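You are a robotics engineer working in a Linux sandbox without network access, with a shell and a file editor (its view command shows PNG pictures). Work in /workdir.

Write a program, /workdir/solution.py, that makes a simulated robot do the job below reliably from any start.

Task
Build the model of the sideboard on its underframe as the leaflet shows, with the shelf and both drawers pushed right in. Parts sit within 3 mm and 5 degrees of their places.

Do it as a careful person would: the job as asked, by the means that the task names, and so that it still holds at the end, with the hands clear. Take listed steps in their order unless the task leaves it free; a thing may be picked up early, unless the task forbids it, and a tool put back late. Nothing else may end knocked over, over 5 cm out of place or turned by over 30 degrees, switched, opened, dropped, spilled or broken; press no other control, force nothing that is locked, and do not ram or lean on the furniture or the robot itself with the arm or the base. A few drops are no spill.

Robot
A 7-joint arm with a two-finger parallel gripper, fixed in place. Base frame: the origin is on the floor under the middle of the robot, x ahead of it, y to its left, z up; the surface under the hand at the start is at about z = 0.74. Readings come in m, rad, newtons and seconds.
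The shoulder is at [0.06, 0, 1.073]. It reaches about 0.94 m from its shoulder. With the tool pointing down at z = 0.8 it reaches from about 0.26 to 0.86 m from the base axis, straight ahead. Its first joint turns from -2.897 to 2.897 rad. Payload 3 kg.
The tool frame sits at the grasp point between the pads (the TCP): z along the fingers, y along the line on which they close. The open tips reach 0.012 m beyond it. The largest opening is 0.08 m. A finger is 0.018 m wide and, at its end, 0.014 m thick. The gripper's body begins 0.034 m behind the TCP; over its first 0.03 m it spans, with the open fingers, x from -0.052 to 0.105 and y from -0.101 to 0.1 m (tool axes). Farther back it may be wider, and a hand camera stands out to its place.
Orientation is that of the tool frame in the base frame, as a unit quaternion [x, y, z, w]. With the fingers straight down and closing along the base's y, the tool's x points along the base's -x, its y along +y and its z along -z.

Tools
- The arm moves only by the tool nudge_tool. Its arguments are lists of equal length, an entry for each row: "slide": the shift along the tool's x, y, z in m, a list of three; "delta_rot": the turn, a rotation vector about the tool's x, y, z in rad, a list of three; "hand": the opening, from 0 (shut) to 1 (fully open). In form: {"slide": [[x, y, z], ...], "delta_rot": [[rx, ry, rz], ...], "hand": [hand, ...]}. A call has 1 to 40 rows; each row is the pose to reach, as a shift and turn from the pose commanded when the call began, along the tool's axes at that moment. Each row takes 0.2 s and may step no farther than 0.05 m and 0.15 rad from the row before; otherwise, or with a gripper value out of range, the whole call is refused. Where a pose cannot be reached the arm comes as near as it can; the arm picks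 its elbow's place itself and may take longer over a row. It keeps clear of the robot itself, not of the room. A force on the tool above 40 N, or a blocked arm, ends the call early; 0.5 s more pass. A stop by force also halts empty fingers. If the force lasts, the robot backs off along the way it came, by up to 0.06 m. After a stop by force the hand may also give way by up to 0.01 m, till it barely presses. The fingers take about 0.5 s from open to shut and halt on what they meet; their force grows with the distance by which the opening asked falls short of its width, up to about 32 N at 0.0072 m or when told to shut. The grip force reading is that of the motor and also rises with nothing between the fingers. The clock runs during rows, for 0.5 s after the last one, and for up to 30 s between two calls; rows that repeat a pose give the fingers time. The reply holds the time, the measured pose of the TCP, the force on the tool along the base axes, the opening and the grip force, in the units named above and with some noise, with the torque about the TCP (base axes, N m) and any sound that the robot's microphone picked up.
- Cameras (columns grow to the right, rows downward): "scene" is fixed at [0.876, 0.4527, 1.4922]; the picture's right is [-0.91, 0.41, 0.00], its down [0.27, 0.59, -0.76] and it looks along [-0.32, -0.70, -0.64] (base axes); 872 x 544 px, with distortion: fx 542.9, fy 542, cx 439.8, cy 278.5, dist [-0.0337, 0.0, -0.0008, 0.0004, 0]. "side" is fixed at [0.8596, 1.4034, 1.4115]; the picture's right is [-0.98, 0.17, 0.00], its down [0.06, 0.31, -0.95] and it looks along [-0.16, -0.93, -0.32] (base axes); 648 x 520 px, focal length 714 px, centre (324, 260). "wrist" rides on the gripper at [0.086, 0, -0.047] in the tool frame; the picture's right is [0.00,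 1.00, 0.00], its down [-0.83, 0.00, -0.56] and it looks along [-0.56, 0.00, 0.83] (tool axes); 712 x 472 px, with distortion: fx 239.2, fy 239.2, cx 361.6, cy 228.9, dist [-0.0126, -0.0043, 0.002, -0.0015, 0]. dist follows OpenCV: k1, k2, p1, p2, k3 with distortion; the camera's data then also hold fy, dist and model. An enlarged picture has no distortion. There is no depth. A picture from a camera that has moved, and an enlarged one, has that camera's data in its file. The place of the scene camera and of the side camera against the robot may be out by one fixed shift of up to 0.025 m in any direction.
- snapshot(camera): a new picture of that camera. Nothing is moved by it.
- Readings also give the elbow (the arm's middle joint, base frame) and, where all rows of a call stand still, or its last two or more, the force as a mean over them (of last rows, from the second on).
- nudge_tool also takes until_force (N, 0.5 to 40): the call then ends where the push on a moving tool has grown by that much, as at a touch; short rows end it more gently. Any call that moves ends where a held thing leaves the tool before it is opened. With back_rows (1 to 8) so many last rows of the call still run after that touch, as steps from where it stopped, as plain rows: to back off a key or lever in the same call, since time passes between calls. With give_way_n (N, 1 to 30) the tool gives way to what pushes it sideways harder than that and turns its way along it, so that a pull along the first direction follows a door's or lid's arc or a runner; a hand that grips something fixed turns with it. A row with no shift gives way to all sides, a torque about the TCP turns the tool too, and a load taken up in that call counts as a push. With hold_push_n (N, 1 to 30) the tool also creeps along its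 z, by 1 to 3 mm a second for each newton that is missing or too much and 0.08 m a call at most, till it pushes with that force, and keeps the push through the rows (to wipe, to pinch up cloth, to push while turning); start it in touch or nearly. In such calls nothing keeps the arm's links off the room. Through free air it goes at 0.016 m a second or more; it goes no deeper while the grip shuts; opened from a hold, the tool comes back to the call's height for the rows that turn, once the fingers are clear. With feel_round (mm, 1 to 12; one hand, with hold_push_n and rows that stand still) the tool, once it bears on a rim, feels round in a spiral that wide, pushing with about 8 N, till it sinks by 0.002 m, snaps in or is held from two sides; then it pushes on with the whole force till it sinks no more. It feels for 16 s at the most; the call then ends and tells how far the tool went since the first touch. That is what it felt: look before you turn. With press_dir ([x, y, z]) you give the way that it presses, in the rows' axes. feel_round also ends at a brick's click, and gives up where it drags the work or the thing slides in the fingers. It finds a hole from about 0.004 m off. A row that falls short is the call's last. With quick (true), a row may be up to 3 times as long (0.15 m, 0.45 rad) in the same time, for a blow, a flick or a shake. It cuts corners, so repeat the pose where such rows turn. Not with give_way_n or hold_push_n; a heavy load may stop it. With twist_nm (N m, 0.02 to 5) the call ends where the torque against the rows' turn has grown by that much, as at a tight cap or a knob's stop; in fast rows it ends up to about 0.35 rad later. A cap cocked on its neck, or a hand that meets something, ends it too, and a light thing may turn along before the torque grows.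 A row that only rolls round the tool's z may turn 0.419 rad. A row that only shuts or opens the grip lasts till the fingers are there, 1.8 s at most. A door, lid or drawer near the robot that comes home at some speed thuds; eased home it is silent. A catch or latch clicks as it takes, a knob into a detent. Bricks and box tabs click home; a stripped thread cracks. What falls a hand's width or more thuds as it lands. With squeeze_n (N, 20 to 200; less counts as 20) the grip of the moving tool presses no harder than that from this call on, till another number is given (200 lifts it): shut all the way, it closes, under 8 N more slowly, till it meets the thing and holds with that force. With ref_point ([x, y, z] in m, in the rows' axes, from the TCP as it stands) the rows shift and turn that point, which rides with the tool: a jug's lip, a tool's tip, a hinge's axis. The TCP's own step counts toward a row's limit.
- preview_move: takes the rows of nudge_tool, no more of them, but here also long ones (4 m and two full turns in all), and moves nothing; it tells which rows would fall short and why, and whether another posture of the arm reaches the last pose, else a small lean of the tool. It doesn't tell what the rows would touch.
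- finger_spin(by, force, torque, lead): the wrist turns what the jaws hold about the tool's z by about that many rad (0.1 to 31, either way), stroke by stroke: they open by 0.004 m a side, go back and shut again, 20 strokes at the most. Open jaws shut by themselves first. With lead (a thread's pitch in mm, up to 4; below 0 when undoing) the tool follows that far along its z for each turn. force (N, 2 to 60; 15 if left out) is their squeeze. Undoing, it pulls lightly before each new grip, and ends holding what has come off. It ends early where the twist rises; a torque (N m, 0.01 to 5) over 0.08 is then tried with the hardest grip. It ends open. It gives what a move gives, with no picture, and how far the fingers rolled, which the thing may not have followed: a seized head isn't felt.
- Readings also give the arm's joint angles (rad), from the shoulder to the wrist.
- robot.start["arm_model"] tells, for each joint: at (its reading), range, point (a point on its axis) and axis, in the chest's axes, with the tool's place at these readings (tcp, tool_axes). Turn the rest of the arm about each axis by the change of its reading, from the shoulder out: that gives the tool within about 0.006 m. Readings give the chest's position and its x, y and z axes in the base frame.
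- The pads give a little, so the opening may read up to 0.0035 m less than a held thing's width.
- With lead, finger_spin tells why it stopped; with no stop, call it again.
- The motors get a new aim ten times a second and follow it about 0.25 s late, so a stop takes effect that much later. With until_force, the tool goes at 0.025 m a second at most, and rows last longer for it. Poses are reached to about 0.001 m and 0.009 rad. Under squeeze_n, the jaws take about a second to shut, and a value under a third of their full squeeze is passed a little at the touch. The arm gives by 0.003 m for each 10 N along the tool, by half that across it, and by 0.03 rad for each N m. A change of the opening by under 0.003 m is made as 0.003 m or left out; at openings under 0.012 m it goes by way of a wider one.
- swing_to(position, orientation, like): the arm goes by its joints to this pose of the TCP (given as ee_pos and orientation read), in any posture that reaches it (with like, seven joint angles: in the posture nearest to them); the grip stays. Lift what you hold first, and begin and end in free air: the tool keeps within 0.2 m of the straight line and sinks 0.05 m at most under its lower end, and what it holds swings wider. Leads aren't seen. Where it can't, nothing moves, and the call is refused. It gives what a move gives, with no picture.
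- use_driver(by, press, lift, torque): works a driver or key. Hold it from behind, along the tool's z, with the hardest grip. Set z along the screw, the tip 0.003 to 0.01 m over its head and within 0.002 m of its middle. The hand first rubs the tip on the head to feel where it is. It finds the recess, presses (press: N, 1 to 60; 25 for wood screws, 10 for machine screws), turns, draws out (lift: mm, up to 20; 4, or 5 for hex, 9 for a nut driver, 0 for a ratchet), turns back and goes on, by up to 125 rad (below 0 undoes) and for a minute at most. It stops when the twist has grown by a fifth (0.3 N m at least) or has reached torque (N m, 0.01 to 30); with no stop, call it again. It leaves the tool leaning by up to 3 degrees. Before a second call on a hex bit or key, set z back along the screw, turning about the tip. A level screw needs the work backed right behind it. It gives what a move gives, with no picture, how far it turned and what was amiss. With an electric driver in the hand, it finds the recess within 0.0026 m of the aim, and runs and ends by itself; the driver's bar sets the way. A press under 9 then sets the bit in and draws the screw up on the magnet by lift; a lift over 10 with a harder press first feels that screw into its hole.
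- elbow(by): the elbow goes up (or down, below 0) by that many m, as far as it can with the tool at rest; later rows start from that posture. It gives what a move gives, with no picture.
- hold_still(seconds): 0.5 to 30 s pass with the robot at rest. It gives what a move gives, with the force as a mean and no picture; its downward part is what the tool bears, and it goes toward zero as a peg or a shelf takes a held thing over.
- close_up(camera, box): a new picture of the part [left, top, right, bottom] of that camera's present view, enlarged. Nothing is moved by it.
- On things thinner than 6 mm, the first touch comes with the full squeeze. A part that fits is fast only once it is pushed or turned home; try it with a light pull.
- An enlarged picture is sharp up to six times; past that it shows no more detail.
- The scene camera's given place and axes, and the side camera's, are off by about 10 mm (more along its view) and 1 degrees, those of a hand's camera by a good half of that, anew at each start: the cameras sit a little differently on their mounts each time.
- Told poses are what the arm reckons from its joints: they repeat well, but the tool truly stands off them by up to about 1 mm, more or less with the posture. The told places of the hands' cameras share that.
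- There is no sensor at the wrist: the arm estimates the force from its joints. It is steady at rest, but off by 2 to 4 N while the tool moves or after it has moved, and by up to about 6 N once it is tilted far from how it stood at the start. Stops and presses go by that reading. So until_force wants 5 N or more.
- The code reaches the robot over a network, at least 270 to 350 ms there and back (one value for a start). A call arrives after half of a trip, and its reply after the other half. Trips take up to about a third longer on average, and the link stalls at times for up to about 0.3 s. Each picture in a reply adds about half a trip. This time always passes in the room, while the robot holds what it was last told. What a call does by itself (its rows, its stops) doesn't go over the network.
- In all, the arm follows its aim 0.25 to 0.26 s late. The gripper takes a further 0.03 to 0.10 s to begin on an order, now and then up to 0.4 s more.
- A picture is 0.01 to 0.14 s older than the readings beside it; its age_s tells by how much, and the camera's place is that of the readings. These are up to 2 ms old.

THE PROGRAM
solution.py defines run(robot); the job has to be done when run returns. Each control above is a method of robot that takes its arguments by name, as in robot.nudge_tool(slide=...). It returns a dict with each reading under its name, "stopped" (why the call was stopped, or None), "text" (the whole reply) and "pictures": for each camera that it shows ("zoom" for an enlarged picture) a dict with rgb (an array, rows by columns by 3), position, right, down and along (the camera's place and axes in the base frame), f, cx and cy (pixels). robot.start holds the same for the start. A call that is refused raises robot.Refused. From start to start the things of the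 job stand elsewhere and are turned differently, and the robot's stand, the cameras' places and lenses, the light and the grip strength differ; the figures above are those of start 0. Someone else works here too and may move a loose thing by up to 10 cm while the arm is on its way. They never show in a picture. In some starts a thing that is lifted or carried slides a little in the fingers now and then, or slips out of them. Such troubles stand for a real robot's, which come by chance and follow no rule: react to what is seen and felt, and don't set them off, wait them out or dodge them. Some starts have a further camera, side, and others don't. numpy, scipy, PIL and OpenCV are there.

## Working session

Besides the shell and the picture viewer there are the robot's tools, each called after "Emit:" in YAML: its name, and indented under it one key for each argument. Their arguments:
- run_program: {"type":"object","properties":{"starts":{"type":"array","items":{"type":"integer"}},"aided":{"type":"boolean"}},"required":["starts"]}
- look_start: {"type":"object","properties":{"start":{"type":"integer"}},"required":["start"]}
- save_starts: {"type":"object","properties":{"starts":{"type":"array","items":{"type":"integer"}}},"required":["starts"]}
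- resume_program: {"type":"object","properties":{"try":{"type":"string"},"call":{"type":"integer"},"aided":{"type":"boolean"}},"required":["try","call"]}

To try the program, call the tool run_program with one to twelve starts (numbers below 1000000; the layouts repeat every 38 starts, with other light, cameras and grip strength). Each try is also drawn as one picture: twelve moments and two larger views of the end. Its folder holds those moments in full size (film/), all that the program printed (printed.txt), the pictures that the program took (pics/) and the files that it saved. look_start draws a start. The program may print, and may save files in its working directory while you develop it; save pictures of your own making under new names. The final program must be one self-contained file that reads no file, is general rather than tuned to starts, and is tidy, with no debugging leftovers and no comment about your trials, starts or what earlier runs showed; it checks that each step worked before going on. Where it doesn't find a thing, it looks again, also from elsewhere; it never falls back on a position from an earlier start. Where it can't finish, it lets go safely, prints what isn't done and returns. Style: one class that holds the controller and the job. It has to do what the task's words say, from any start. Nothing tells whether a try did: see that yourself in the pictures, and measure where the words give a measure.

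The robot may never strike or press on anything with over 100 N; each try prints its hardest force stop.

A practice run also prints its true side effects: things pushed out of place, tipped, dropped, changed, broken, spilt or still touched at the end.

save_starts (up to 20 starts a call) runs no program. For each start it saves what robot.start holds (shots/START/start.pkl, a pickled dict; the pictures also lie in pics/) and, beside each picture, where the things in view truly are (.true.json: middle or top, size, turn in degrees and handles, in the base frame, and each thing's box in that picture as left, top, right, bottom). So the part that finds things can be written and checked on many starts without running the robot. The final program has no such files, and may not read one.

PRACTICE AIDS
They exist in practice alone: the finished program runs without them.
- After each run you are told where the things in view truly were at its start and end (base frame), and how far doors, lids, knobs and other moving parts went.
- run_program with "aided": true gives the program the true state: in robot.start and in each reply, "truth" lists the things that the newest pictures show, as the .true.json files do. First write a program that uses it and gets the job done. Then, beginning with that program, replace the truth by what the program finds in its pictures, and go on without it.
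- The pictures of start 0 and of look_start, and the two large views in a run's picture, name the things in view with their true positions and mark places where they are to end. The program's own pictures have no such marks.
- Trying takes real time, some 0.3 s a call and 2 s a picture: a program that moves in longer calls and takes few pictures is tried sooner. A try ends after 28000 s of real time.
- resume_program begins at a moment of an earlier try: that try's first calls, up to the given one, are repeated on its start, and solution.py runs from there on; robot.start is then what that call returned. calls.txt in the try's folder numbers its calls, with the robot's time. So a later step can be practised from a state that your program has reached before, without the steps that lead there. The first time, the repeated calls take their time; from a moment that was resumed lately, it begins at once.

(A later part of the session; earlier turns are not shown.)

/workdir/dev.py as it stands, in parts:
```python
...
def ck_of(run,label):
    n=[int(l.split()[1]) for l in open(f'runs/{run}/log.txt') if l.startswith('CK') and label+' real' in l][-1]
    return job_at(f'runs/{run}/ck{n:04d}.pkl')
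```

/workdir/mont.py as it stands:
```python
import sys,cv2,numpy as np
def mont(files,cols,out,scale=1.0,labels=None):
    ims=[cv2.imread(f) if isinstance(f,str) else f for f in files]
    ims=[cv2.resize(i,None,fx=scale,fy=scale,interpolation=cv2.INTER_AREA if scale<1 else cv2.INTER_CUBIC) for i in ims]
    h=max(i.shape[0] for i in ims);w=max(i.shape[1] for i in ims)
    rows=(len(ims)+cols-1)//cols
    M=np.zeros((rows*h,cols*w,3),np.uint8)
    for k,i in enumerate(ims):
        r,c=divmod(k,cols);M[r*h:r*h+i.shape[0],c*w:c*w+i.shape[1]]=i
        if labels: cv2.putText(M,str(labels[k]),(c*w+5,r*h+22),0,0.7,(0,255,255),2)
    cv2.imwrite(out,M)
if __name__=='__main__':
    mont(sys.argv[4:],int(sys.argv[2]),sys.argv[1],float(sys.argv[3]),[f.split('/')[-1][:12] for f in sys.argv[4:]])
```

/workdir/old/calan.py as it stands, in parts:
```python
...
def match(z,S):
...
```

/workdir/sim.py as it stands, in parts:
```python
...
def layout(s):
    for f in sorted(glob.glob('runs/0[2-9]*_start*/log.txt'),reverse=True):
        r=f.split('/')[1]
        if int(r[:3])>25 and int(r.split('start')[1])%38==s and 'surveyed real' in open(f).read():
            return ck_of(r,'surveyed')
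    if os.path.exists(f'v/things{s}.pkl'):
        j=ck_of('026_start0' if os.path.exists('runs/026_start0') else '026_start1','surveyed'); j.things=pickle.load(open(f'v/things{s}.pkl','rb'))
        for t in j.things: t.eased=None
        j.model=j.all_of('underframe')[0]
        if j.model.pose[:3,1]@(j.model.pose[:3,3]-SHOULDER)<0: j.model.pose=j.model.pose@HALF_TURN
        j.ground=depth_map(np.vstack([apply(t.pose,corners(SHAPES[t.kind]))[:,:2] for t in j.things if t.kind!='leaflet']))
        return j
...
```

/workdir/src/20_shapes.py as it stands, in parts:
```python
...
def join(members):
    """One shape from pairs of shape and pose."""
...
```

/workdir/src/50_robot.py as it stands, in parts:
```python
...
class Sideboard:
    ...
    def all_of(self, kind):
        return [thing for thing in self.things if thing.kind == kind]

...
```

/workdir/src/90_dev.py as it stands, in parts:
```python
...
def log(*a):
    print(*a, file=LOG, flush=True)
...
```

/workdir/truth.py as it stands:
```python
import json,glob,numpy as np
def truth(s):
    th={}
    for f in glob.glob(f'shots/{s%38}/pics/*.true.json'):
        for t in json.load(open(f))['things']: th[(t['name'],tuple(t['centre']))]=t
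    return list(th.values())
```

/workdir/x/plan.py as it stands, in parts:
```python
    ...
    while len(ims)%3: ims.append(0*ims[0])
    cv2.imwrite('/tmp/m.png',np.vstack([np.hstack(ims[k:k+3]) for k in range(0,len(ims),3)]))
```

```bash
cd /workdir; cat > dr.py <<'EOF'
import re,sys
def steps(run):
    out=[]
    for l in open(f'runs/{run}/log.txt'):
        l=l.strip()
        if l.startswith('STEP'): out.append([l.split()[1]+':'])
        elif not out: continue
        elif l.startswith('MOUNT'):
            e=float(re.search(r'effort (\S+)',l).group(1))
            if e<3: out[-1].append('M')
        elif l.startswith('LOST'): out[-1].append('LOST' if 'forced' in l else 'SLIP')
        elif l.startswith('CK') and 'lost' in l: out[-1].append('ck'+l.split()[1])
        elif l.startswith('NOTE seek'):
            m=re.match(r'NOTE seek ([a-z ]*) (\S+)',l); out[-1].append('s%s%s'%('('+m.group(1).split()[-1]+')' if 'rack' in l or 'underfr' in l else '',m.group(2).lstrip('0')))
        elif l.startswith('NOTE true'):
            m=re.search(r'miss (\S+) tilt (\S+) z \[(\S+), (\S+)\] at \[(.*)\] r (\S+) pic (\d+)',l)
            if m: out[-1].append('<%.0f t%s z%.0f-%.0f @%s #%s>'%(float(m.group(1)),m.group(2),float(m.group(3))*1e3-740,float(m.group(4))*1e3-740,','.join(x.rstrip('.') for x in m.group(5).split()),m.group(7)))
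        elif l.startswith('NOTE near'): out[-1].append('n'+l.split()[3])
        elif l.startswith('NOTE drag'): out[-1].append('DRAG')
        elif l.startswith('NOTE STUCK'): out[-1].append('STUCK')
        elif l.startswith('NOTE stand'): out[-1].append('su')
        elif l.startswith('NOTE') and not re.match('NOTE (swivel|panels|inspect)',l): out[-1].append(l.split()[1])
        elif l.startswith('SITS'): out[-1].append('off'+re.search(r'off (\S+)',l).group(1))
        elif re.match(r'\d+ t\d+ send',l):
            if 'its limit' in l: out[-1].append('F40@'+l.split()[0])
            elif 'MISS' in l: out[-1].append('miss@'+l.split()[0])
            elif 'changed by' in l and out[-1][-1]!='DRAG': out[-1].append('f'+l.split()[0])
    return out
if __name__=='__main__':
    for s in sys.argv[2].split(','):
        print('==',s)
        for st in steps(f'{sys.argv[1]}_start{s}'):
            t=' '.join(st)
            if re.search('LOST|SLIP|STUCK|<|F40|miss@',t): print(t[:int(sys.argv[3]) if len(sys.argv)>3 else 420])
EOF
python3 dr.py 031 26,27,28,30,32,34,36,37,33,35,7,18 400
```

```text
== 26
0: M LOST ck27 s.87 <0 t3 z0-28 @-131,-160,14 #37> M off0.1
1: M SLIP ck67 s.93 <1 t0 z0-11 @236,-99,5 #77> M off0.3
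2: M LOST ck104 s.77 <1 t0 z8-115 @-407,-56,63 #114> M off0.6
4: M LOST ck157 s.86 <1 t90 z0-7 @2,-118,4 #167> n0.08 F40@172 n0.18 M off0.4
6: M LOST ck234 s.76 <1 t90 z0-90 @-118,-84,45 #244> ninf DRAG s.77 <1 t90 z0-90 @-140,-69,45 #257> ninf DRAG s.51 s.58 <63 t0 z36-143 @127,-1,48 #276> n1.48 s.61 s.65 <58 t0 z36-143 @118,-0,47 #293> n5.51 DRAG s.65 s.55 <70 t0 z36-143 @136,24,47 #312> STUCK
7: M LOST ck322 s.93 <1 t90 z0-5 @390,-81,2 #332> n0.11 M off0.4
8: M LOST ck383 s.93 <0 t64 z0-46 @268,-40,23 #393> n0.09 M off0.6
10: M LOST ck484 s.72 <108 t90 z0-77 @381,130,32 #494> n2.91 DRAG s.81 <0 t90 z0-77 @237,113,39 #507> ninf DRAG s.91 <1 t90 z0-5 @245,137,4 #520> n2.91 DRAG s.92 <1 t90 z0-5 @263,161,4 #533> n0.12 f545 f546 n0.09 s.84 <1 t71 z0-46 @-399,-77,23 #559> n0.09 M off0.7
11: M s(rack).81 <256 t0 z41-135 @365,24,15 #623> M LOST ck633 s.93 <1 t84 z0-21 @-60,-174,11 #643> n0.40 f657 f658 n0.09 s.88 <1 t70 z0-47 @-398,-74,25 #671> n0.08 M off0.3
13: M su su LOST ck770 s.79 <1 t180 z0-11 @6,-135,6 #780> n3.06 DRAG s.86 <0 t180 z0-11 @-59,-157,6 #793> M M M M M M M M SLIP ck1103 s.92 <1 t180 z0-11 @1,-124,6 #1113> n2.35 DRAG s.93 <0 t180 z0-11 @-2,-137,5 #1126> n0.38 M M STUCK
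14: M su SLIP ck1250 s.91 <0 t180 z0-11 @-67,-153,5 #1260> M su su M su off1.8
== 27
2: M LOST ck69 s.83 <1 t85 z-1-19 @-47,-157,8 #79> n1.41 f83 n1.44 f88 n1.48 f93 n1.47 f98 n1.48 f103 n1.41 f108 n1.36 f113 n1.33 s(underframe).28 s(underframe)None <4 t0 z0-44 @0,0,18 #161> STUCK f205
== 28
0: M LOST ck27 s.90 <1 t0 z0-11 @-2,-96,5 #37> M off0.2
2: M LOST ck82 s.88 <1 t90 z0-7 @-356,-196,3 #92> n0.27 M off0.5
4: M LOST ck154 s.60 s.63 <64 t0 z36-143 @128,-1,48 #170> n1.61 DRAG s.54 s.61 <3 t0 z0-107 @-65,-99,54 #193> M s.61 s.61 <64 t0 z36-143 @134,-7,47 #210> n0.12 n0.12 n0.12 n0.12 n0.12 n0.12 n0.12 s.57 s.63 <4 t0 z0-107 @-65,-99,54 #271> M s.61 s.59 <65 t0 z36-143 @134,-6,48 #288> n0.13 s.61 s.78 <1 t0 z0-107 @-69,-99,54 #308> M off1.8
5: M LOST ck334 s.89 <1 t90 z0-7 @-163,-96,4 #344> n0.11 F40@349 n0.26 SLIP ck357 s.89 <1 t90 z0-7 @-164,-95,4 #367> n0.16 F40@372 M off1.0
7: M LOST ck426 s.68 s.79 <185 t0 z8-102 @140,214,3 #442> n11.41 STUCK
8: M LOST ck452 s.89 <2 t90 z0-5 @185,145,2 #462> n10.71 DRAG s.94 <2 t90 z0-5 @205,145,2 #475> n4.16 DRAG F40@479 s.93 <2 t90 z0-5 @203,146,2 #488> n4.78 DRAG s.94 <2 t90 z0-5 @230,147,2 #501> n4.82 DRAG s.92 <2 t90 z0-5 @209,148,2 #514> n1.61 DRAG F40@518 s.91 <2 t90 z0-5 @208,149,2 #527> n1.35 n0.09 n0.09 SLIP ck566 s.91 <2 t90 z0-5 @377,-36,2 #576> n0.09 SLIP ck582 s.92 <1 t90 z0-5 @376,-36,2 
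9: M LOST ck649 s.98 <2 t90 z0-5 @44,86,3 #659> n2.46 DRAG s.98 <1 t90 z0-5 @20,75,3 #672> n0.55 f686 f687 n0.09 n0.09 f714 f715 n0.09 s.89 <1 t64 z-1-50 @-364,-129,25 #728> n0.07 M off0.5
10: M LOST ck778 s.68 s.65 <3 t90 z0-5 @376,-41,4 #794> n1.23 n1.14 F40@805 n1.65 DRAG s.75 <4 t90 z0-5 @357,-47,2 #819> n4.31 DRAG s.82 <5 t90 z0-5 @345,-63,5 #832> n0.49 n0.37 f843 n0.17 n0.35 n0.09 n0.09 n0.10 n0.09 n0.09 STUCK
== 30
2: M LOST ck65 s.86 <2 t90 z0-7 @43,-134,3 #77> n0.35 F40@82 n0.74 M off0.5
3: M LOST ck128 s.57 s.55 <143 t0 z36-143 @-29,-96,191 #144> STUCK
4: M LOST ck151 s.89 <2 t0 z8-115 @-356,122,62 #161> M off0.8
7: M LOST ck256 s.65 s.68 <143 t3 z30-124 @247,-26,-2 #272> n9.54 STUCK
10: M LOST ck326 s.96 <1 t90 z0-5 @249,95,4 #336> n0.12 f348 f349 n0.33 s.89 <2 t67 z-1-50 @-350,20,24 #364> n0.07 s.89 <2 t90 z0-5 @-408,-24,2 #374> n0.15 M off0.2
11: M f427 M f432 M M n0.02 s(rack).80 <291 t18 z227-319 @411,27,15 #457> s(rack).79 <291 t17 z227-319 @411,27,15 #467> s(rack).79 <292 t17 z227-318 @411,27,15 #477> STUCK s(rack).78 <291 t17 z227-318 @411,27,15 #488> s(rack).78 <291 t18 z228-319 @411,27,15 #498> s(rack).77 <292 t18 z228-319 @411,27,15 #508> f510
== 32
0: M M s.92 <1 t0 z0-11 @324,-31,6 #108> M off0.1
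4: M LOST ck191 s.82 <2 t83 z37-60 @-147,-60,48 #201> n0.10 M off0.2
5: M LOST ck249 s.61 s.78 <64 t180 z36-143 @-118,-0,42 #265> n7.15 DRAG s.79 <2 t34 z-1-93 @-304,-98,46 #278> M M s.82 <2 t66 z-2-55 @-283,-94,28 #295> n1.58 DRAG s.88 <3 t66 z-2-56 @-295,-68,26 #308> n3.83 STUCK
6: M n0.08 LOST ck319 s.87 <1 t90 z0-7 @-207,-250,4 #329> n0.09 F40@334 n0.09 s(underframe).37 s(underframe)None <15 t0 z0-44 @0,-0,18 #360> STUCK s(underframe).38 s(underframe)None <15 t0 z0-44 @0,-0,18 #377> f379
== 34
2: M LOST ck72 s.83 <1 t64 z-1-52 @-264,3,26 #83> n0.06 M off1.0
10: M LOST ck268 s.90 <1 t90 z0-5 @259,87,2 #278> n0.09 M off0.5
11: M LOST ck326 s.89 <1 t90 z0-5 @227,-196,3 #336> n0.09 n0.09 M off0.4
14: M LOST ck460 s.92 <2 t0 z0-11 @3,-95,6 #470> n4.62 DRAG F40@475 s.92 <1 t0 z0-11 @5,-98,6 #484> n3.56 DRAG s.93 <2 t0 z0-11 @43,-153,5 #497> M off2.2
== 36
4: M LOST ck99 s.82 <2 t88 z-1-22 @-189,-216,11 #109> n0.40 f113 n0.62 s.90 <2 t90 z0-7 @-171,-161,3 #124> n0.10 f128 n0.10 M off0.4
5: M LOST ck172 s.87 <2 t90 z-1-48 @-228,28,24 #182> n11.99 DRAG s.88 <1 t90 z0-7 @-253,34,4 #195> n8.68 DRAG s.83 <2 t90 z0-7 @-226,-78,3 #208> n1.98 DRAG miss@214 s.86 <1 t90 z0-7 @-226,-78,3 #224> n1.95 DRAG s.87 <1 t90 z0-7 @-247,-141,3 #239> n0.09 F40@242 f243 n0.11 f248 n0.09 f253 n0.09 s(rack).81 M off0.3
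6: M LOST ck308 s.89 <1 t68 z-4-60 @-50,-93,28 #318> n1.44 f322 n1.33 f327 n1.33 f332 n1.42 f337 n1.35 f342 n1.33 f347 n1.38 f352 n1.39 f357 n1.42 f362 n1.46 f367 n1.39 f372 n1.36 f377 n1.32 f382 STUCK
7: M SLIP ck392 s.94 <1 t90 z0-5 @88,80,2 #402> n12.70 DRAG s.95 <1 t90 z0-5 @116,87,2 #415> n7.22 DRAG F40@419 s.97 <1 t90 z0-5 @117,88,2 #428> n7.03 DRAG s.95 <2 t90 z0-5 @124,113,3 #441> n2.45 DRAG s.96 <2 t90 z0-5 @143,177,2 #454> n0.13 M off0.4
9: M LOST ck528 s.80 <50 t2 z8-102 @296,217,27 #538> n5.30 STUCK
10: M LOST ck547 s.85 <1 t92 z0-42 @214,253,22 #557> n6.67 DRAG miss@561 s.95 <1 t90 z0-5 @194,188,4 #570> n6.95 DRAG s.95 <2 t90 z0-5 @179,251,4 #583> n1.98 DRAG s.97 <1 t90 z0-5 @161,236,4 #596> n0.08 F40@599 f600 n0.08 F40@604 f605 n0.08 f610 n0.08 f624 f625 n0.09 s.93 <1 t72 z0-36 @-262,-120,17 #638> n0.09 M off0.2
11: M s(rack)None s(rack)None <81 t3 z8-102 @296,203,15 #694> STUCK
== 37
2: M LOST ck66 s.83 <1 t88 z0-19 @1,-131,8 #76> n2.62 DRAG F40@81 s.88 <2 t90 z0-7 @-21,-130,2 #90> n3.11 DRAG F40@94 s.89 <2 t90 z0-7 @-24,-130,3 #103> n2.96 DRAG F40@107 s.89 <2 t90 z0-7 @-25,-131,2 #116> n3.00 DRAG s.88 <2 t90 z0-7 @-53,-134,3 #129> n0.29 F40@134 n0.31 M off0.3
3: M LOST ck179 s.86 <2 t82 z0-21 @-381,-84,9 #189> n0.80 M off0.2
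4: M LOST ck234 s.59 s.61 <5 t0 z0-107 @-323,-31,54 #250> M s.59 s.78 <1 t0 z0-107 @-321,-25,53 #266> M off0.5
6: M LOST ck309 s.88 <1 t90 z0-7 @65,122,3 #319> n9.11 DRAG s.88 <2 t90 z0-7 @15,144,3 #333> n4.49 DRAG s.89 <1 t90 z0-7 @5,118,3 #347> n2.64 DRAG s.86 <2 t90 z0-7 @2,146,4 #360> n2.23 DRAG s.88 <1 t90 z0-7 @-16,129,3 #373> n2.54 DRAG s.89 <1 t90 z0-7 @11,120,3 #387> n2.76 DRAG s.88 <2 t90 z0-7 @-6,144,4 #401> n2.37 DRAG s.85 <1 t90 z0-7 @6,128,3 #415> n4.59 DRAG s.86 <1 t90 z0-7 @-61,120,4 #429> 
7: M LOST ck507 s.88 <1 t90 z0-5 @222,-56,2 #517> n0.10 M f551 f559 f567 M off0.4
8: M LOST ck609 s.94 <1 t90 z0-5 @61,-129,3 #619> n0.09 F40@623 n0.09 M off0.6
9: M LOST ck673 s.86 <2 t90 z-1-42 @295,51,21 #683> n8.37 DRAG miss@687 s.88 <1 t90 z0-37 @293,69,19 #696> n11.23 DRAG s.93 <1 t90 z0-5 @278,159,3 #709> n0.64 M off0.6
10: M n0.15 LOST ck760 s.95 <2 t90 z0-5 @285,-160,3 #770> n0.10 M off0.7
11: M LOST ck830 s.89 <2 t90 z0-5 @154,-101,3 #840> n0.10 M off0.3
13: M su su su LOST ck957 s.90 <1 t180 z0-11 @1,-69,6 #967> n9.31 DRAG s.92 <2 t180 z0-11 @107,-110,5 #1027> n0.09 M M M f1136 M s.90 <2 t180 z0-11 @202,-136,5 #1149> M M M M M M M STUCK
15: M s(underframe)None s(underframe)None <48 t0 z0-44 @0,0,18 #1570> STUCK
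== 33
0: M LOST ck34 s.95 <1 t14 z5-68 @-104,-101,37 #44> M off0.6
3: M LOST ck119 s.86 <2 t90 z0-7 @-289,-135,3 #129> n0.33 F40@134 n0.40 F40@140 n0.44 n0.09 f162 n0.20 M off0.3
4: M LOST ck206 s.82 <1 t90 z30-37 @-390,6,33 #216> n0.36 M off1.0
7: M LOST ck303 s.89 <1 t90 z0-5 @116,168,2 #313> n0.26 f324 n0.09 f338 n0.09 n0.09 n0.09 n0.09 n0.09 n0.09 n0.09 n0.09 n0.09 f456 n0.09 n0.09 STUCK
9: M n1.21 LOST ck522 s.86 <1 t0 z8-102 @386,188,54 #535> M n1.18 M off0.6
10: n1.15 LOST ck595 s.67 s.94 <2 t90 z0-5 @306,-14,2 #614> n2.46 DRAG s.91 <1 t90 z0-5 @297,-39,2 #627> n0.09 n0.09 n0.09 n0.09 n0.09 n0.09 n0.09 n0.09 n0.09 n0.09 n0.09 n0.09 STUCK
11: M LOST ck831 s.93 <1 t90 z0-5 @296,-63,2 #841> n0.10 n0.09 n0.09 n0.09 SLIP ck892 s.92 <1 t90 z0-5 @319,-72,2 #902> n4.30 DRAG s.91 <2 t90 z0-5 @290,-75,2 #915> n0.09 f926 n0.09 n0.09 n0.09 n0.09 n0.09 n0.09 SLIP ck1010 s.94 <2 t90 z0-5 @360,-62,2 #1020> n0.09 STUCK
== 35
3: M LOST ck85 s.82 <2 t114 z-1-50 @-319,-45,24 #95> n0.07 miss@117 miss@118 s(rack).28 s(rack)None STUCK miss@143 s(rack).30 s(rack)None f164
== 7
2: M LOST ck71 s.91 <1 t90 z0-7 @-85,-119,4 #82> n4.27 DRAG s.92 <1 t90 z0-7 @-25,-123,4 #96> n0.33 M miss@142 miss@143 miss@144 miss@145 miss@146 miss@148 miss@149 miss@150 M miss@151 miss@152 miss@153 miss@154 miss@155 miss@157 miss@158 miss@159 M miss@160 miss@161 miss@162 miss@163 miss@164 miss@166 miss@167 miss@168 M miss@169 miss@170 miss@171 miss@172 miss@173 miss@175 miss@176 miss@177 M mi
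3: M miss@246 miss@247 miss@248 miss@249 miss@250 STUCK
4: M miss@252 miss@255 miss@256 STUCK miss@261 miss@262
== 18
3: M LOST ck84 s.50 s.54 <103 t23 z46-147 @66,1,182 #100> STUCK
7: M LOST ck162 s.91 <1 t90 z0-5 @92,-111,3 #172> n1.47 M off0.3
8: M LOST ck227 s.95 <1 t90 z0-5 @236,33,2 #237> n0.14 n0.09 M off1.0
9: M LOST ck310 s.82 <1 t90 z30-35 @364,39,32 #320> n4.69 DRAG miss@324 s.81 <1 t90 z-1-44 @324,59,21 #333> n5.34 DRAG s.90 <121 t90 z0-35 @217,159,2 #346> n18.15 STUCK
12: M f440 f448 f456 M f480 f488 f496 M f520 f528 f536 M f582 f590 M f614 f622 f630 M f698 M f722 f730 M f776 f806 f814 M f830 f860 M f884 f914 M f938 f968 f976 M f992 f1022 M f1046 f1054 M f1122 s(underframe)None s(underframe)None <4 t0 z0-44 @0,0,18 #1139> STUCK
```

```bash
cd /workdir; cat > x/sk.py <<'EOF'
exec(open('dev.py').read())
def seek_file(run,pic):
    fs=[(int(f[-8:-4]),f) for f in glob.glob(f'runs/{run}/seek*.pkl')]
    return max(f for f in fs if f[0]<pic)[1]
def load_seek(run,pic):
    views,things,k,likely,table=pickle.load(open(seek_file(run,pic),'rb'))
    j=ck_of(run,'surveyed'); j.things=things; j.model=j.all_of('underframe')[0]; j.table=table; j.held=None
    return j,views,things[k],likely
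if __name__=='__main__':
    ims=[]
    for c in sys.argv[1].split(','):
        s,pic,*v=c.split('#'); run=s if '_' in s else '031_start'+s; j,views,part,likely=load_seek(run,int(pic))
        V=views[int(v[0]) if v else 1]; im=np.ascontiguousarray(V.image[...,::-1].clip(0,255).astype(np.uint8))
        cv2.putText(im,c+' '+part.kind,(10,30),0,.9,(0,0,255),2); ims.append(im)
    n=int(sys.argv[2]) if len(sys.argv)>2 else 3
    while len(ims)%n: ims.append(0*ims[0])
    m=np.vstack([np.hstack(ims[k:k+n]) for k in range(0,len(ims),n)]); sc=min(1,1900/m.shape[1])
    cv2.imwrite('/tmp/m.png',cv2.resize(m,None,fx=sc,fy=sc,interpolation=cv2.INTER_AREA))
EOF
python3 x/sk.py 26#276,26#494,28#170,28#442,30#144,30#272,32#265,36#538,18#100,18#346,27#161,32#360 4
```

```text
(no output)
```

View /tmp/m.png

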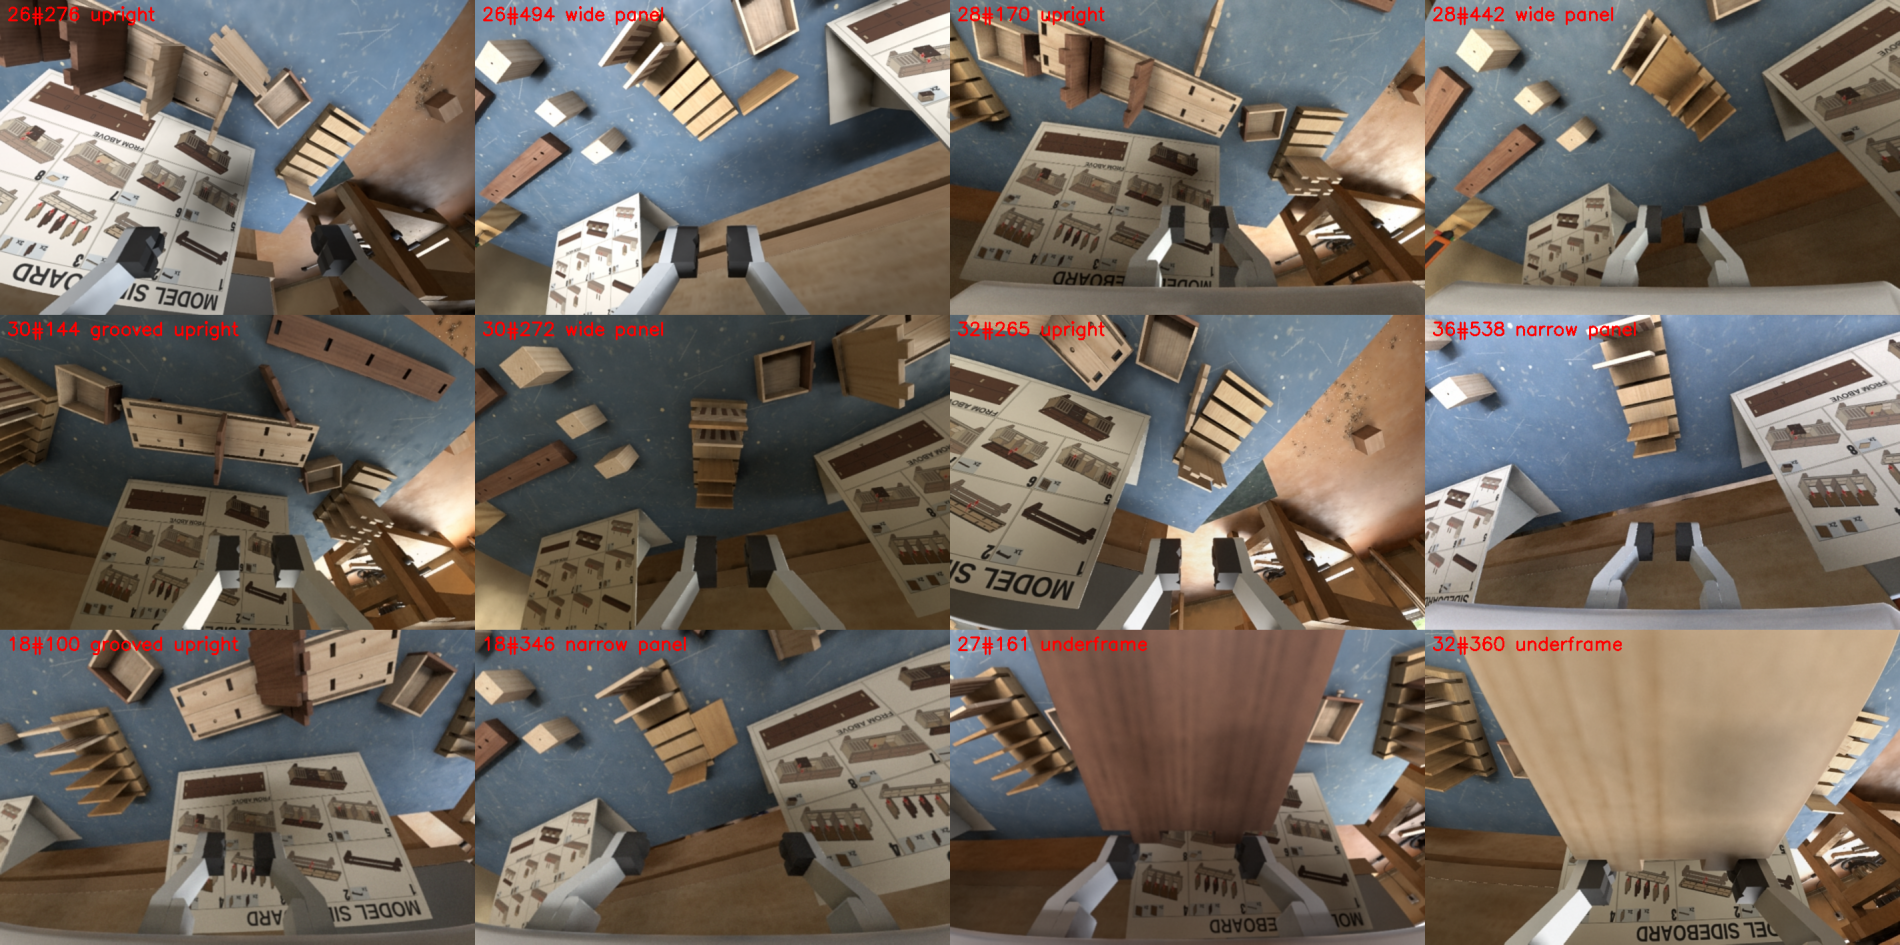

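```bash
cd /workdir; cat > bc.sh <<'EOF'
#!/bin/bash
# bc.sh RUN call_from call_to [width]
a=$(grep -nE "^ *$2 (t|look)" runs/$1/log.txt | head -1 | cut -d: -f1); b=$(grep -nE "^ *$3 (t|look)" runs/$1/log.txt | head -1 | cut -d: -f1)
sed -n "${a},${b}p" runs/$1/log.txt | grep -v "kept\|look f\|plan cost\|^ *{" | sed -E 's/doubt.*//; s/ +/ /g; s/\{.until_force.: ([0-9]+)\}/uf\1/; s/ send / /; s/measure //; s/underframe/uf/; s/stopped in row ([0-9]+): the force on the tool (changed|passed).*/ROW\1 \2/; s/ q[-0-9.,]* / /; s/ t[0-9]+ / /' | cut -c1-${4:-170}
EOF
chmod +x bc.sh; ./bc.sh 031_start26 165 180; echo; ./bc.sh 031_start28 345 357;  echo; ./bc.sh 031_start33 628 662
```

```text
NOTE seek upright 0.86 [383.41 349.39 743.62 | 1739.1 752.3 -1739.0]
NOTE true upright miss 1.4 tilt 90 z [0.74, 0.747] at [ 2. -118. 4.] r 0.42 pic 167
MOUNT upright effort 52.78 polar [ 0.83 0.4 0.74 1.56 -0.01 -1.57]
NOTE near effort 0.08 [-8.80 0.00 106.30 | 2221.4 0.0 2221.4] [ 0.83 0.37 0.75 -0.01 -0. 0. ]
 swivel [ 0.98 -0.12 0.17 2.31 0.03 0.94 0.48] [ 1.02 -0.12 0.13 2.31 0.03 0.94 0.48] [-0.06 -0.16 -0.48 | -6.1 3.0 -1.7] 
 169 n12 err [-0.24 0.17 -0.70 | 0.4 0.2 -0.6] F[1.6, 1.2, 0.4] w70.8 
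 locate upright sup 0.93 n283 d [-0.13 0.66 -0.48 | 1.1 -0.1 -1.5]
 171 n4 err [0.14 -0.02 0.24 | -0.1 1.2 0.9] F[1.5, 1.0, 1.8] w70.8 
 172 n5 uf9 err [-0.06 -0.52 1.58 | 1.8 2.0 0.9] F[0.3, 0.2, 0.0] w70.8 ROW5 passed
 173 n4 err [0.10 0.10 -1.10 | -1.8 -0.8 0.0] F[2.6, 0.0, -1.3] w70.8 
MOUNT upright effort 53.11 polar [ 0.83 0.4 0.74 1.56 -0.02 -1.57]
NOTE near effort 0.18 [-8.80 0.00 106.30 | 2221.4 0.0 2221.4] [ 0.83 0.37 0.75 -0.01 -0. -0. ]
 174 n2 err [-0.26 -0.02 -0.62 | -0.1 1.2 0.9] F[1.0, 1.6, -0.5] w70.8 
 locate upright sup 0.94 n283 d [0.08 0.19 -0.05 | 0.3 -0.3 0.4]
 176 n4 err [-0.17 0.21 -0.70 | -0.4 1.5 0.5] F[1.0, -0.7, 0.2] w70.8 
 177 n5 uf9 err [0.63 0.01 0.77 | -0.4 1.5 0.5] F[0.9, 1.1, 0.3] w70.8 
 178 n1 err [0.40 0.01 0.31 | -0.3 1.2 0.4] F[1.53, 1.25, 1.16] w59.9 
 179 n6 err [-0.30 -0.39 -0.79 | -1.1 3.0 0.4] F[2.1, 1.5, -1.1] w59.9 [-6.17 -65.64 51.82 | 1090.0 1282.1 -1091.1] 


 628 n12 err [-0.34 -0.31 -0.23 | 3.6 4.9 0.6] F[0.0, 0.6, 0.8] w79.8 
 locate wide panel sup 0.97 n80 d [-0.49 -0.62 0.11 | -0.2 0.1 2.8]
 630 n4 err [-0.37 1.12 -0.46 | 4.8 2.5 -2.2] F[1.6, 0.3, -0.1] w79.8 
 631 n4 uf9 err [0.03 0.62 0.05 | 0.9 3.5 -2.2] F[-1.3, -1.4, 0.6] w79.8 
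 632 n1 err [-0.17 0.64 0.05 | 0.8 3.0 -1.9] F[-0.66, -0.97, 0.89] w75.9 
 633 n6 err [-0.07 0.54 0.05 | 0.8 3.0 0.0] F[0.6, 0.4, -1.6] w75.9 
 hold sup 0.76 w569 d(tool) [-0.62 0.23 -0.30 | -1.1 4.6 1.7] 
 635 n10 err [-0.64 0.14 0.22 | 0.6 2.7 -2.2] F[-0.4, -1.0, 0.4] w75.9 [120.47 -60.81 160.61 | 1359.0 1100.5 -1368.6] 
 swivel [-0.39 -0.23 -0.39 2.79 -0.16 0.57 -0.33] [-0.41 -0.23 -0.37 2.8 -0.15 0.57 -0.33] [0.42 -0.06 -0.61 | -1.8 2.8 2.0] 
 637 n21 err [0.53 -0.40 -1.28 | -4.9 -1.2 -3.0] F[1.3, -0.1, -1.1] w75.9 
 hold sup 0.91 w748 d(tool) [-0.06 -0.02 0.15 | -2.1 -1.7 2.7] 
 639 n3 err [-0.43 0.07 -0.01 | -2.7 -0.5 2.3] F[1.4, 0.3, 0.4] w75.9 
 640 n5 uf7 err [0.07 0.17 -0.01 | -2.7 -0.5 4.3] F[0.9, -0.9, 0.4] w75.9 
 641 n1 err [0.07 0.17 -0.01 | -2.7 -0.5 2.3] F[0.96, -0.95, 0.34] w80.0 
 642 n6 err [-0.63 0.57 0.09 | -2.7 -0.5 2.3] F[-1.0, -1.2, -2.3] w80.0 
MOUNT wide panel effort 53.09 polar [ 0.58 0.4 0.74 1.14 -0.65 -1.43]
NOTE near effort 0.09 [-9.80 0.00 76.00 | 0.0 1570.8 0.0] [ 0.52 0.46 0.75 -0.38 0. 0. ]
 643 n7 err [0.19 -0.23 -0.41 | 1.7 4.1 -1.3] F[0.7, 0.8, 0.8] w80.0 
 locate wide panel sup 0.92 n114 d [-0.34 0.45 -0.06 | -0.3 1.1 -0.9]
 645 n4 err [-0.10 0.68 -0.41 | 2.0 3.1 1.5] F[0.2, -0.2, 0.5] w80.0 
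 646 n4 uf9 err [0.40 -0.12 0.28 | 0.0 2.9 -0.4] F[0.8, 0.1, 1.0] w80.0 
 647 n1 err [0.44 -0.20 0.33 | 2.0 2.6 -0.4] F[0.68, 0.23, 0.86] w75.9 
 648 n6 err [-0.06 -0.30 -0.47 | 0.0 2.5 -0.4] F[1.7, 0.7, -1.3] w75.9 
 hold sup 0.94 w1355 d(tool) [0.08 0.40 -0.16 | 0.3 1.4 0.9] 
 651 n29 err [-0.34 0.47 -0.15 | 2.5 -4.5 -0.2] F[-0.6, 0.4, 0.8] w75.9 
 hold sup 0.88 w1277 d(tool) [0.10 0.01 -0.06 | -0.4 0.3 -0.7] 
 653 n3 err [-0.06 -0.32 -0.43 | 0.2 -5.0 0.5] F[1.5, -1.2, 1.8] w75.9 
 654 n5 uf7 err [0.14 0.08 0.47 | 2.1 -4.8 0.5] F[1.3, 0.8, 0.5] w75.9 
 655 n1 err [0.14 -0.02 0.47 | 2.1 -4.8 0.5] F[1.3, 0.84, 0.6] w80.0 
 656 n6 err [0.04 -0.32 0.47 | 0.2 -5.0 -1.5] F[1.3, 0.9, -0.3] w80.0 
MOUNT wide panel effort 53.09 polar [ 0.58 0.4 0.74 1.14 -0.65 -1.43]
NOTE near effort 0.09 [-9.80 0.00 76.00 | 0.0 1570.8 0.0] [ 0.52 0.46 0.75 -0.38 0. 0. ]
 swivel [-0.22 0.2 0.7 2.7 -0.42 0.32 -2.41] [-0.22 0.2 0.71 2.7 -0.43 0.31 -2.4 ] [0.05 -0.12 -0.30 | 1.5 4.7 -0.7] 
 659 n29 err [0.17 -0.14 0.83 | -1.8 -2.1 2.7] F[-0.6, -1.4, 0.2] w80.0 
 locate wide panel sup 0.92 n114 d [1.49 1.03 -0.20 | -0.4 1.4 -1.1]
 661 n4 err [-0.26 -0.28 -0.20 | -1.5 -3.6 3.7] F[2.6, 0.9, 1.1] w80.0 
 662 n4 uf9 err [0.24 -0.08 0.21 | 0.5 -3.4 5.7] F[-1.9, -1.3, 11.4] w80.0 sed: -e expression #1, char 5: unexpected ','
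```

```bash
cd /workdir; sed -i 's/^a=.*/a=$(awk -v n=$2 '"'"'$2 ~ \/^t[0-9]|look\/ \&\& $1>=n {print NR; exit}'"'"' runs\/$1\/log.txt); b=$(awk -v n=$3 '"'"'$2 ~ \/^t[0-9]|look\/ \&\& $1>=n {print NR; exit}'"'"' runs\/$1\/log.txt)/' bc.sh; ./bc.sh 031_start26 536 552 150; echo; ./bc.sh 031_start34 471 477 150; echo; ./bc.sh 031_start28 476 481 150; echo; grep -A1 -E "^ *(11[5-8]) t" runs/031_start35/log.txt | cut -c1-260; echo;  grep -A1 -E "^ *(13[5-9]|14[0-4]) t" runs/031_start7/log.txt | cut -c1-260
```

```text
 536 n4 err [-0.14 -0.16 -0.24 | -4.5 -1.5 -3.2] F[1.9, 0.2, -0.3] w79.8 
 537 n4 uf9 err [0.16 0.54 0.32 | -4.5 -1.5 -0.4] F[0.3, 1.0, 2.9] w79.8 
 538 n1 err [0.24 0.47 0.28 | -1.2 -0.7 -0.4] F[0.45, 0.99, 3.09] w75.9 
 539 n6 err [-0.66 0.27 -0.72 | -4.0 -1.3 -0.4] F[1.7, 0.6, -0.1] w75.9 
 hold sup 0.85 w1355 d(tool) [0.19 0.61 -0.27 | 1.0 1.4 -7.7] 
 542 n59 err [0.10 -1.14 -0.23 | 2.4 1.0 0.8] F[1.3, 1.3, 0.1] w75.9 
 likeliest 0.0:0.62/518/3237 4.3:0.81/1216/4012
 hold sup 0.81 w1216 d(tool) [0.47 -0.05 0.48 | -1.4 -49.6 6.0] 
 544 n3 err [-0.10 -0.20 2.62 | 6.5 -10.5 9.0] F[0.4, -0.4, 3.7] w75.9 
 545 n6 uf7 err [-0.80 -0.40 8.52 | 1.7 -6.4 7.3] F[-0.6, -0.9, 2.3] w75.9 ROW4 changed
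 546 n4 uf12 err [-0.90 0.70 8.22 | 6.7 1.3 -2.4] F[0.8, -0.1, 0.3] w75.9 ROW4 changed
 547 n1 err [-0.10 0.00 -0.10 | 0.0 0.0 0.0] F[0.89, 0.46, -0.58] w80.1 
 548 n6 err [0.50 -0.20 -0.20 | 2.8 -0.7 -1.7] F[0.7, -0.6, -1.0] w80.1 
MOUNT wide panel effort 52.02 polar [ 1.48 0.61 0.74 1.15 -0.64 -1.43]
NOTE near effort 0.09 [-9.80 0.00 76.00 | 2221.4 0.0 2221.4] [ 1.48 0.61 0.75 -0.42 -0. -0. ]
 550 n29 err [-0.03 0.82 0.13 | -4.5 -0.3 7.5] F[1.0, -0.4, -0.9] w80.1 
 locate wide panel sup 0.32 n83 d [2.68 2.48 0.03 | -0.2 0.0 25.2]
 locate wide panel sup 0.46 n84 d [-8.11 7.38 0.02 | 0.2 0.2 85.4]
 552 n12 err [-0.57 0.10 0.03 | 0.3 -2.8 0.0] F[1.41, 0.34, -0.89] w80.1 

 472 n12 err [0.41 -0.03 -0.09 | 2.9 -3.4 0.6] F[1.1, 0.3, 0.0] w0.0 
 473 n4 err [-0.29 -0.23 -0.79 | -2.9 3.4 0.6] F[0.9, 1.4, 2.2] w0.0 
 474 n9 uf6 err [0.21 -0.13 10.41 | -2.9 3.4 0.6] F[-2.4, 0.5, 5.7] w0.0 ROW7 changed
 475 n10 {'hold_push_n': 7} err [29.60 53.32 0.00 | 1.9 0.5 -0.0] F[-0.4, -1.2, 1.6] w0.0 ROW3 passed
 476 n6 err [0.20 0.70 -0.40 | 2.4 -1.5 1.9] F[-0.7, 1.5, -1.6] w0.0 
 477 n12 err [-0.03 0.13 -0.02 | -4.0 0.1 2.5] F[1.05, 0.91, -0.43] w79.9 

 476 n11 err [-0.00 0.08 -0.03 | 2.8 0.6 3.2] F[0.4, 1.8, 1.5] w0.0 
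 477 n4 err [0.20 -0.22 -0.03 | 2.8 0.6 3.2] F[-1.0, 1.4, 0.8] w0.0 
 478 n9 uf6 err [-0.50 -0.32 10.17 | 2.8 0.6 3.2] F[0.7, 0.9, 2.3] w0.0 ROW7 changed
 479 n5 {'hold_push_n': 7} err [23.38 13.30 0.40 | -1.1 -1.7 -0.0] F[0.8, 1.1, 1.7] w0.0 ROW2 passed
 480 n6 err [0.30 0.50 -0.70 | 0.0 0.0 0.0] F[1.0, 1.2, 1.0] w0.0 
 481 n12 err [-0.58 -0.08 0.24 | 1.0 -2.7 -1.9] F[1.19, 1.73, 1.66] w79.8 

 115 t268 send n2  err [0.28 -0.21 0.72 | 2.1 -8.9 -3.6] F[-2.3, -2.8, 0.6] q-1.0,0.9,1.2,1.8,-2.2,1.2,1.9 w60.2  
     swivel [-1.11  1.2   1.42  1.86 -2.42  1.46  1.75] [-1.09  1.13  1.38  1.85 -2.36  1.41  1.79] [-0.47 0.25 0.19 | -0.1 4.1 4.7] 
 117 t272 send n9  err [0.48 0.57 25.11 | -6.5 11.4 -1.0] F[-1.4, -3.7, 0.4] q-0.9,1.2,1.1,1.9,-2.9,1.6,2.1 w60.2  MISS
       {'out of reach, approached as far as the arm can': 'row 8 (row 8: joint 5, 7 at its end (1 is at the shoulder); short by 0.025 m and 0.017 rad)'}
--
 118 t274 send n2  err [0.18 0.17 17.91 | -2.4 20.4 -10.5] F[-1.4, -2.3, 1.2] q-0.9,1.2,1.1,1.9,-2.8,1.6,2.1 w60.2  MISS
       {'out of reach, approached as far as the arm can': 'row 1 (row 1: joint 5, 7 at its end (1 is at the shoulder); short by 0.018 m and 0.017 rad)'}

 135 t300 send n2  err [0.26 -0.15 0.30 | 2.4 -2.7 -3.0] F[0.2, 2.1, 0.6] q1.7,0.8,-0.7,1.9,2.4,-0.4,-1.2 w60.1  
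 136 t302 send n4  err [-0.44 0.25 -0.50 | 2.4 -2.7 -3.0] F[0.7, 1.6, 1.0] q1.7,0.8,-0.7,1.8,2.4,-0.4,-1.2 w60.1  
     TAP grooved upright rim 22.0 at 0.0 0.0 left -3.3
 137 t305 send n11 {'until_force': 8} err [0.06 -0.25 0.00 | 2.4 -2.7 -3.0] F[-0.7, 1.0, -0.1] q1.7,0.9,-0.7,1.8,2.4,-0.4,-1.2 w60.1  
     LEFT 0.2
 138 t306 send n1  err [0.26 0.25 -0.50 | -3.8 5.6 -3.5] F[-0.8, 0.87, -0.81] q1.7,0.9,-0.6,1.8,2.4,-0.4,-1.2 w71.0  
 139 t308 send n6  err [0.56 -0.25 -0.20 | -3.8 5.6 -3.5] F[1.3, 3.1, -1.4] q1.6,0.7,-0.6,1.8,2.4,-0.5,-1.3 w71.0  
MOUNT grooved upright effort 0.86 polar [ 0.77  0.58  0.83  0.76 -0.    0.  ]
--
 140 t312 send n2  err [0.31 -0.08 -0.24 | -3.1 4.6 -2.9] F[1.18, 3.14, -1.32] q1.6,0.7,-0.6,1.8,2.4,-0.5,-1.3 w16.0  
     swivel [ 1.77  0.78 -0.88  1.8   2.82 -0.47 -1.67] [ 1.72  0.75 -0.79  1.81  2.67 -0.49 -1.54] [0.24 0.04 0.48 | 3.8 3.8 -0.2] 
 142 t316 send n17  err [-9.22 -1.27 4.46 | 288.3 -502.6 -1068.5] F[1.3, 2.5, -0.7] q1.4,0.7,-0.5,1.7,2.9,-0.6,-2.3 w16.0  MISS
       {'out of reach, approached as far as the arm can': 'row 5 (row 5: joint 5, 6 at its end (1 is at the shoulder); short by 0.004 m and 0.14 rad)'}
--
 143 t319 send n15  err [-9.22 -2.57 2.26 | 268.8 -484.0 -1009.9] F[1.2, 1.4, 0.2] q1.4,0.7,-0.5,1.7,2.8,-0.6,-2.4 w16.0  MISS
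       {'out of reach, approached as far as the arm can': 'row 3 (row 3: joint 5, 6 at its end (1 is at the shoulder); short by 0.002 m and 0.07 rad)'}
--
 144 t323 send n14  err [-9.02 -4.37 2.16 | 248.3 -461.4 -951.2] F[1.4, 1.0, 0.4] q1.3,0.6,-0.4,1.7,2.8,-0.6,-2.5 w16.0  MISS
       {'out of reach, approached as far as the arm can': 'row 3 (row 3: joint 5, 6 at its end (1 is at the shoulder); short by 0.003 m and 0.07 rad)'}
```

```bash
cd /workdir; cat > x/ex.py <<'EOF'
import sys,glob,cv2,numpy as np
ims=[]
for c in sys.argv[1].split(','):
    s,pic=c.split('#'); run=s if '_' in s else sys.argv[3]+'_start'+s if len(sys.argv)>3 else '031_start'+s
    f=[f for f in glob.glob(f'runs/{run}/pics/{int(pic):03d}_*.png')]
    im=cv2.resize(cv2.imread(f[0]),(620,390),interpolation=cv2.INTER_AREA) if f else np.zeros((390,620,3),np.uint8); cv2.putText(im,c,(10,30),0,.9,(0,0,255),2); ims.append(im)
n=int(sys.argv[2])
while len(ims)%n: ims.append(0*ims[0])
m=np.vstack([np.hstack(ims[k:k+n]) for k in range(0,len(ims),n)]); sc=min(1,1900/m.shape[1])
cv2.imwrite('/tmp/m.png',cv2.resize(m,None,fx=sc,fy=sc,interpolation=cv2.INTER_AREA))
EOF
python3 x/ex.py 26#559,28#728,30#364,36#638,27#79,36#318,28#794,30#457,36#694,32#308,18#333,37#683 4
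```

```text
(no output)
```

View /tmp/m.png

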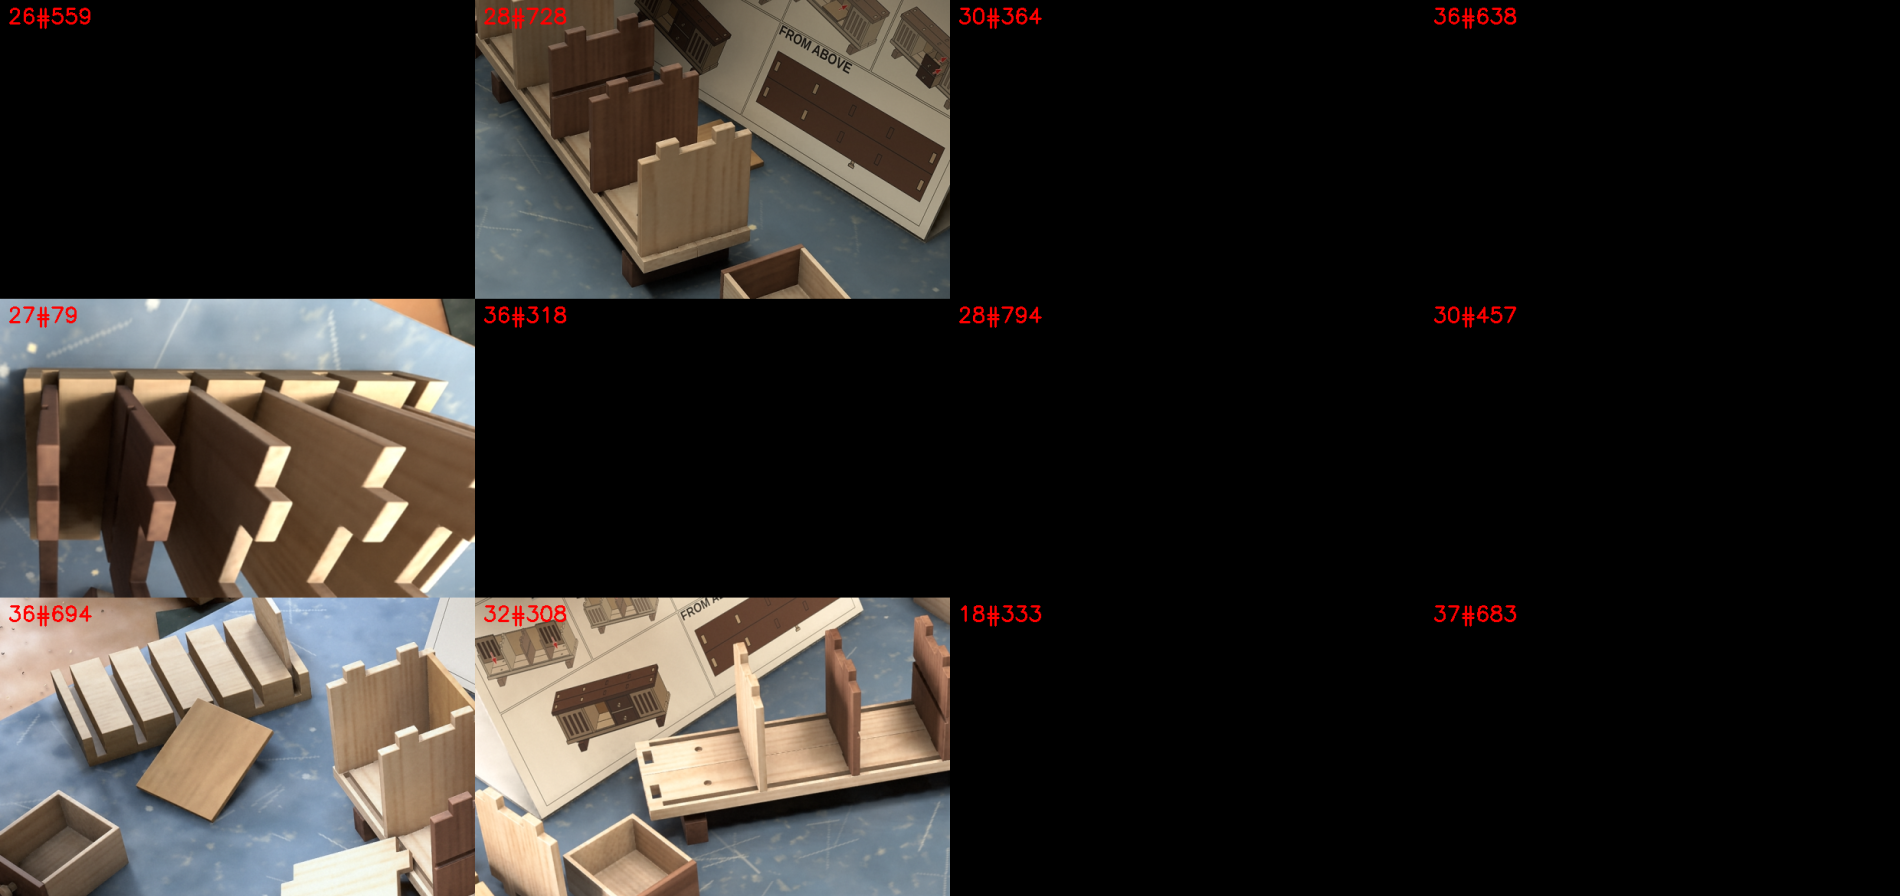

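```bash
cd /workdir; sed -n '1,4p;76,80p' runs/031_start27/calls.txt | cut -c1-200; ls runs/031_start27/pics | grep png | sed -n '1,6p;28,36p' | paste -sd' '; ls runs/031_start26/pics | grep png | tail -2
```

```text
1 0.9 s nudge_tool
2 3.7 s nudge_tool
3 4.0 s snapshot
4 7.4 s nudge_tool
76 181.2 s nudge_tool
77 181.5 s snapshot
78 201.7 s snapshot
79 202.2 s close_up
80 206.1 s nudge_tool
000_scene.png 000_side.png 000_wrist.png 003_wrist.png 006_wrist.png 010_wrist.png 100_zoom.png 102_wrist.png 108_wrist.png 113_wrist.png 119_wrist.png 124_wrist.png 130_wrist.png 136_wrist.png 141_wrist.png
993_wrist.png
999_wrist.png
```

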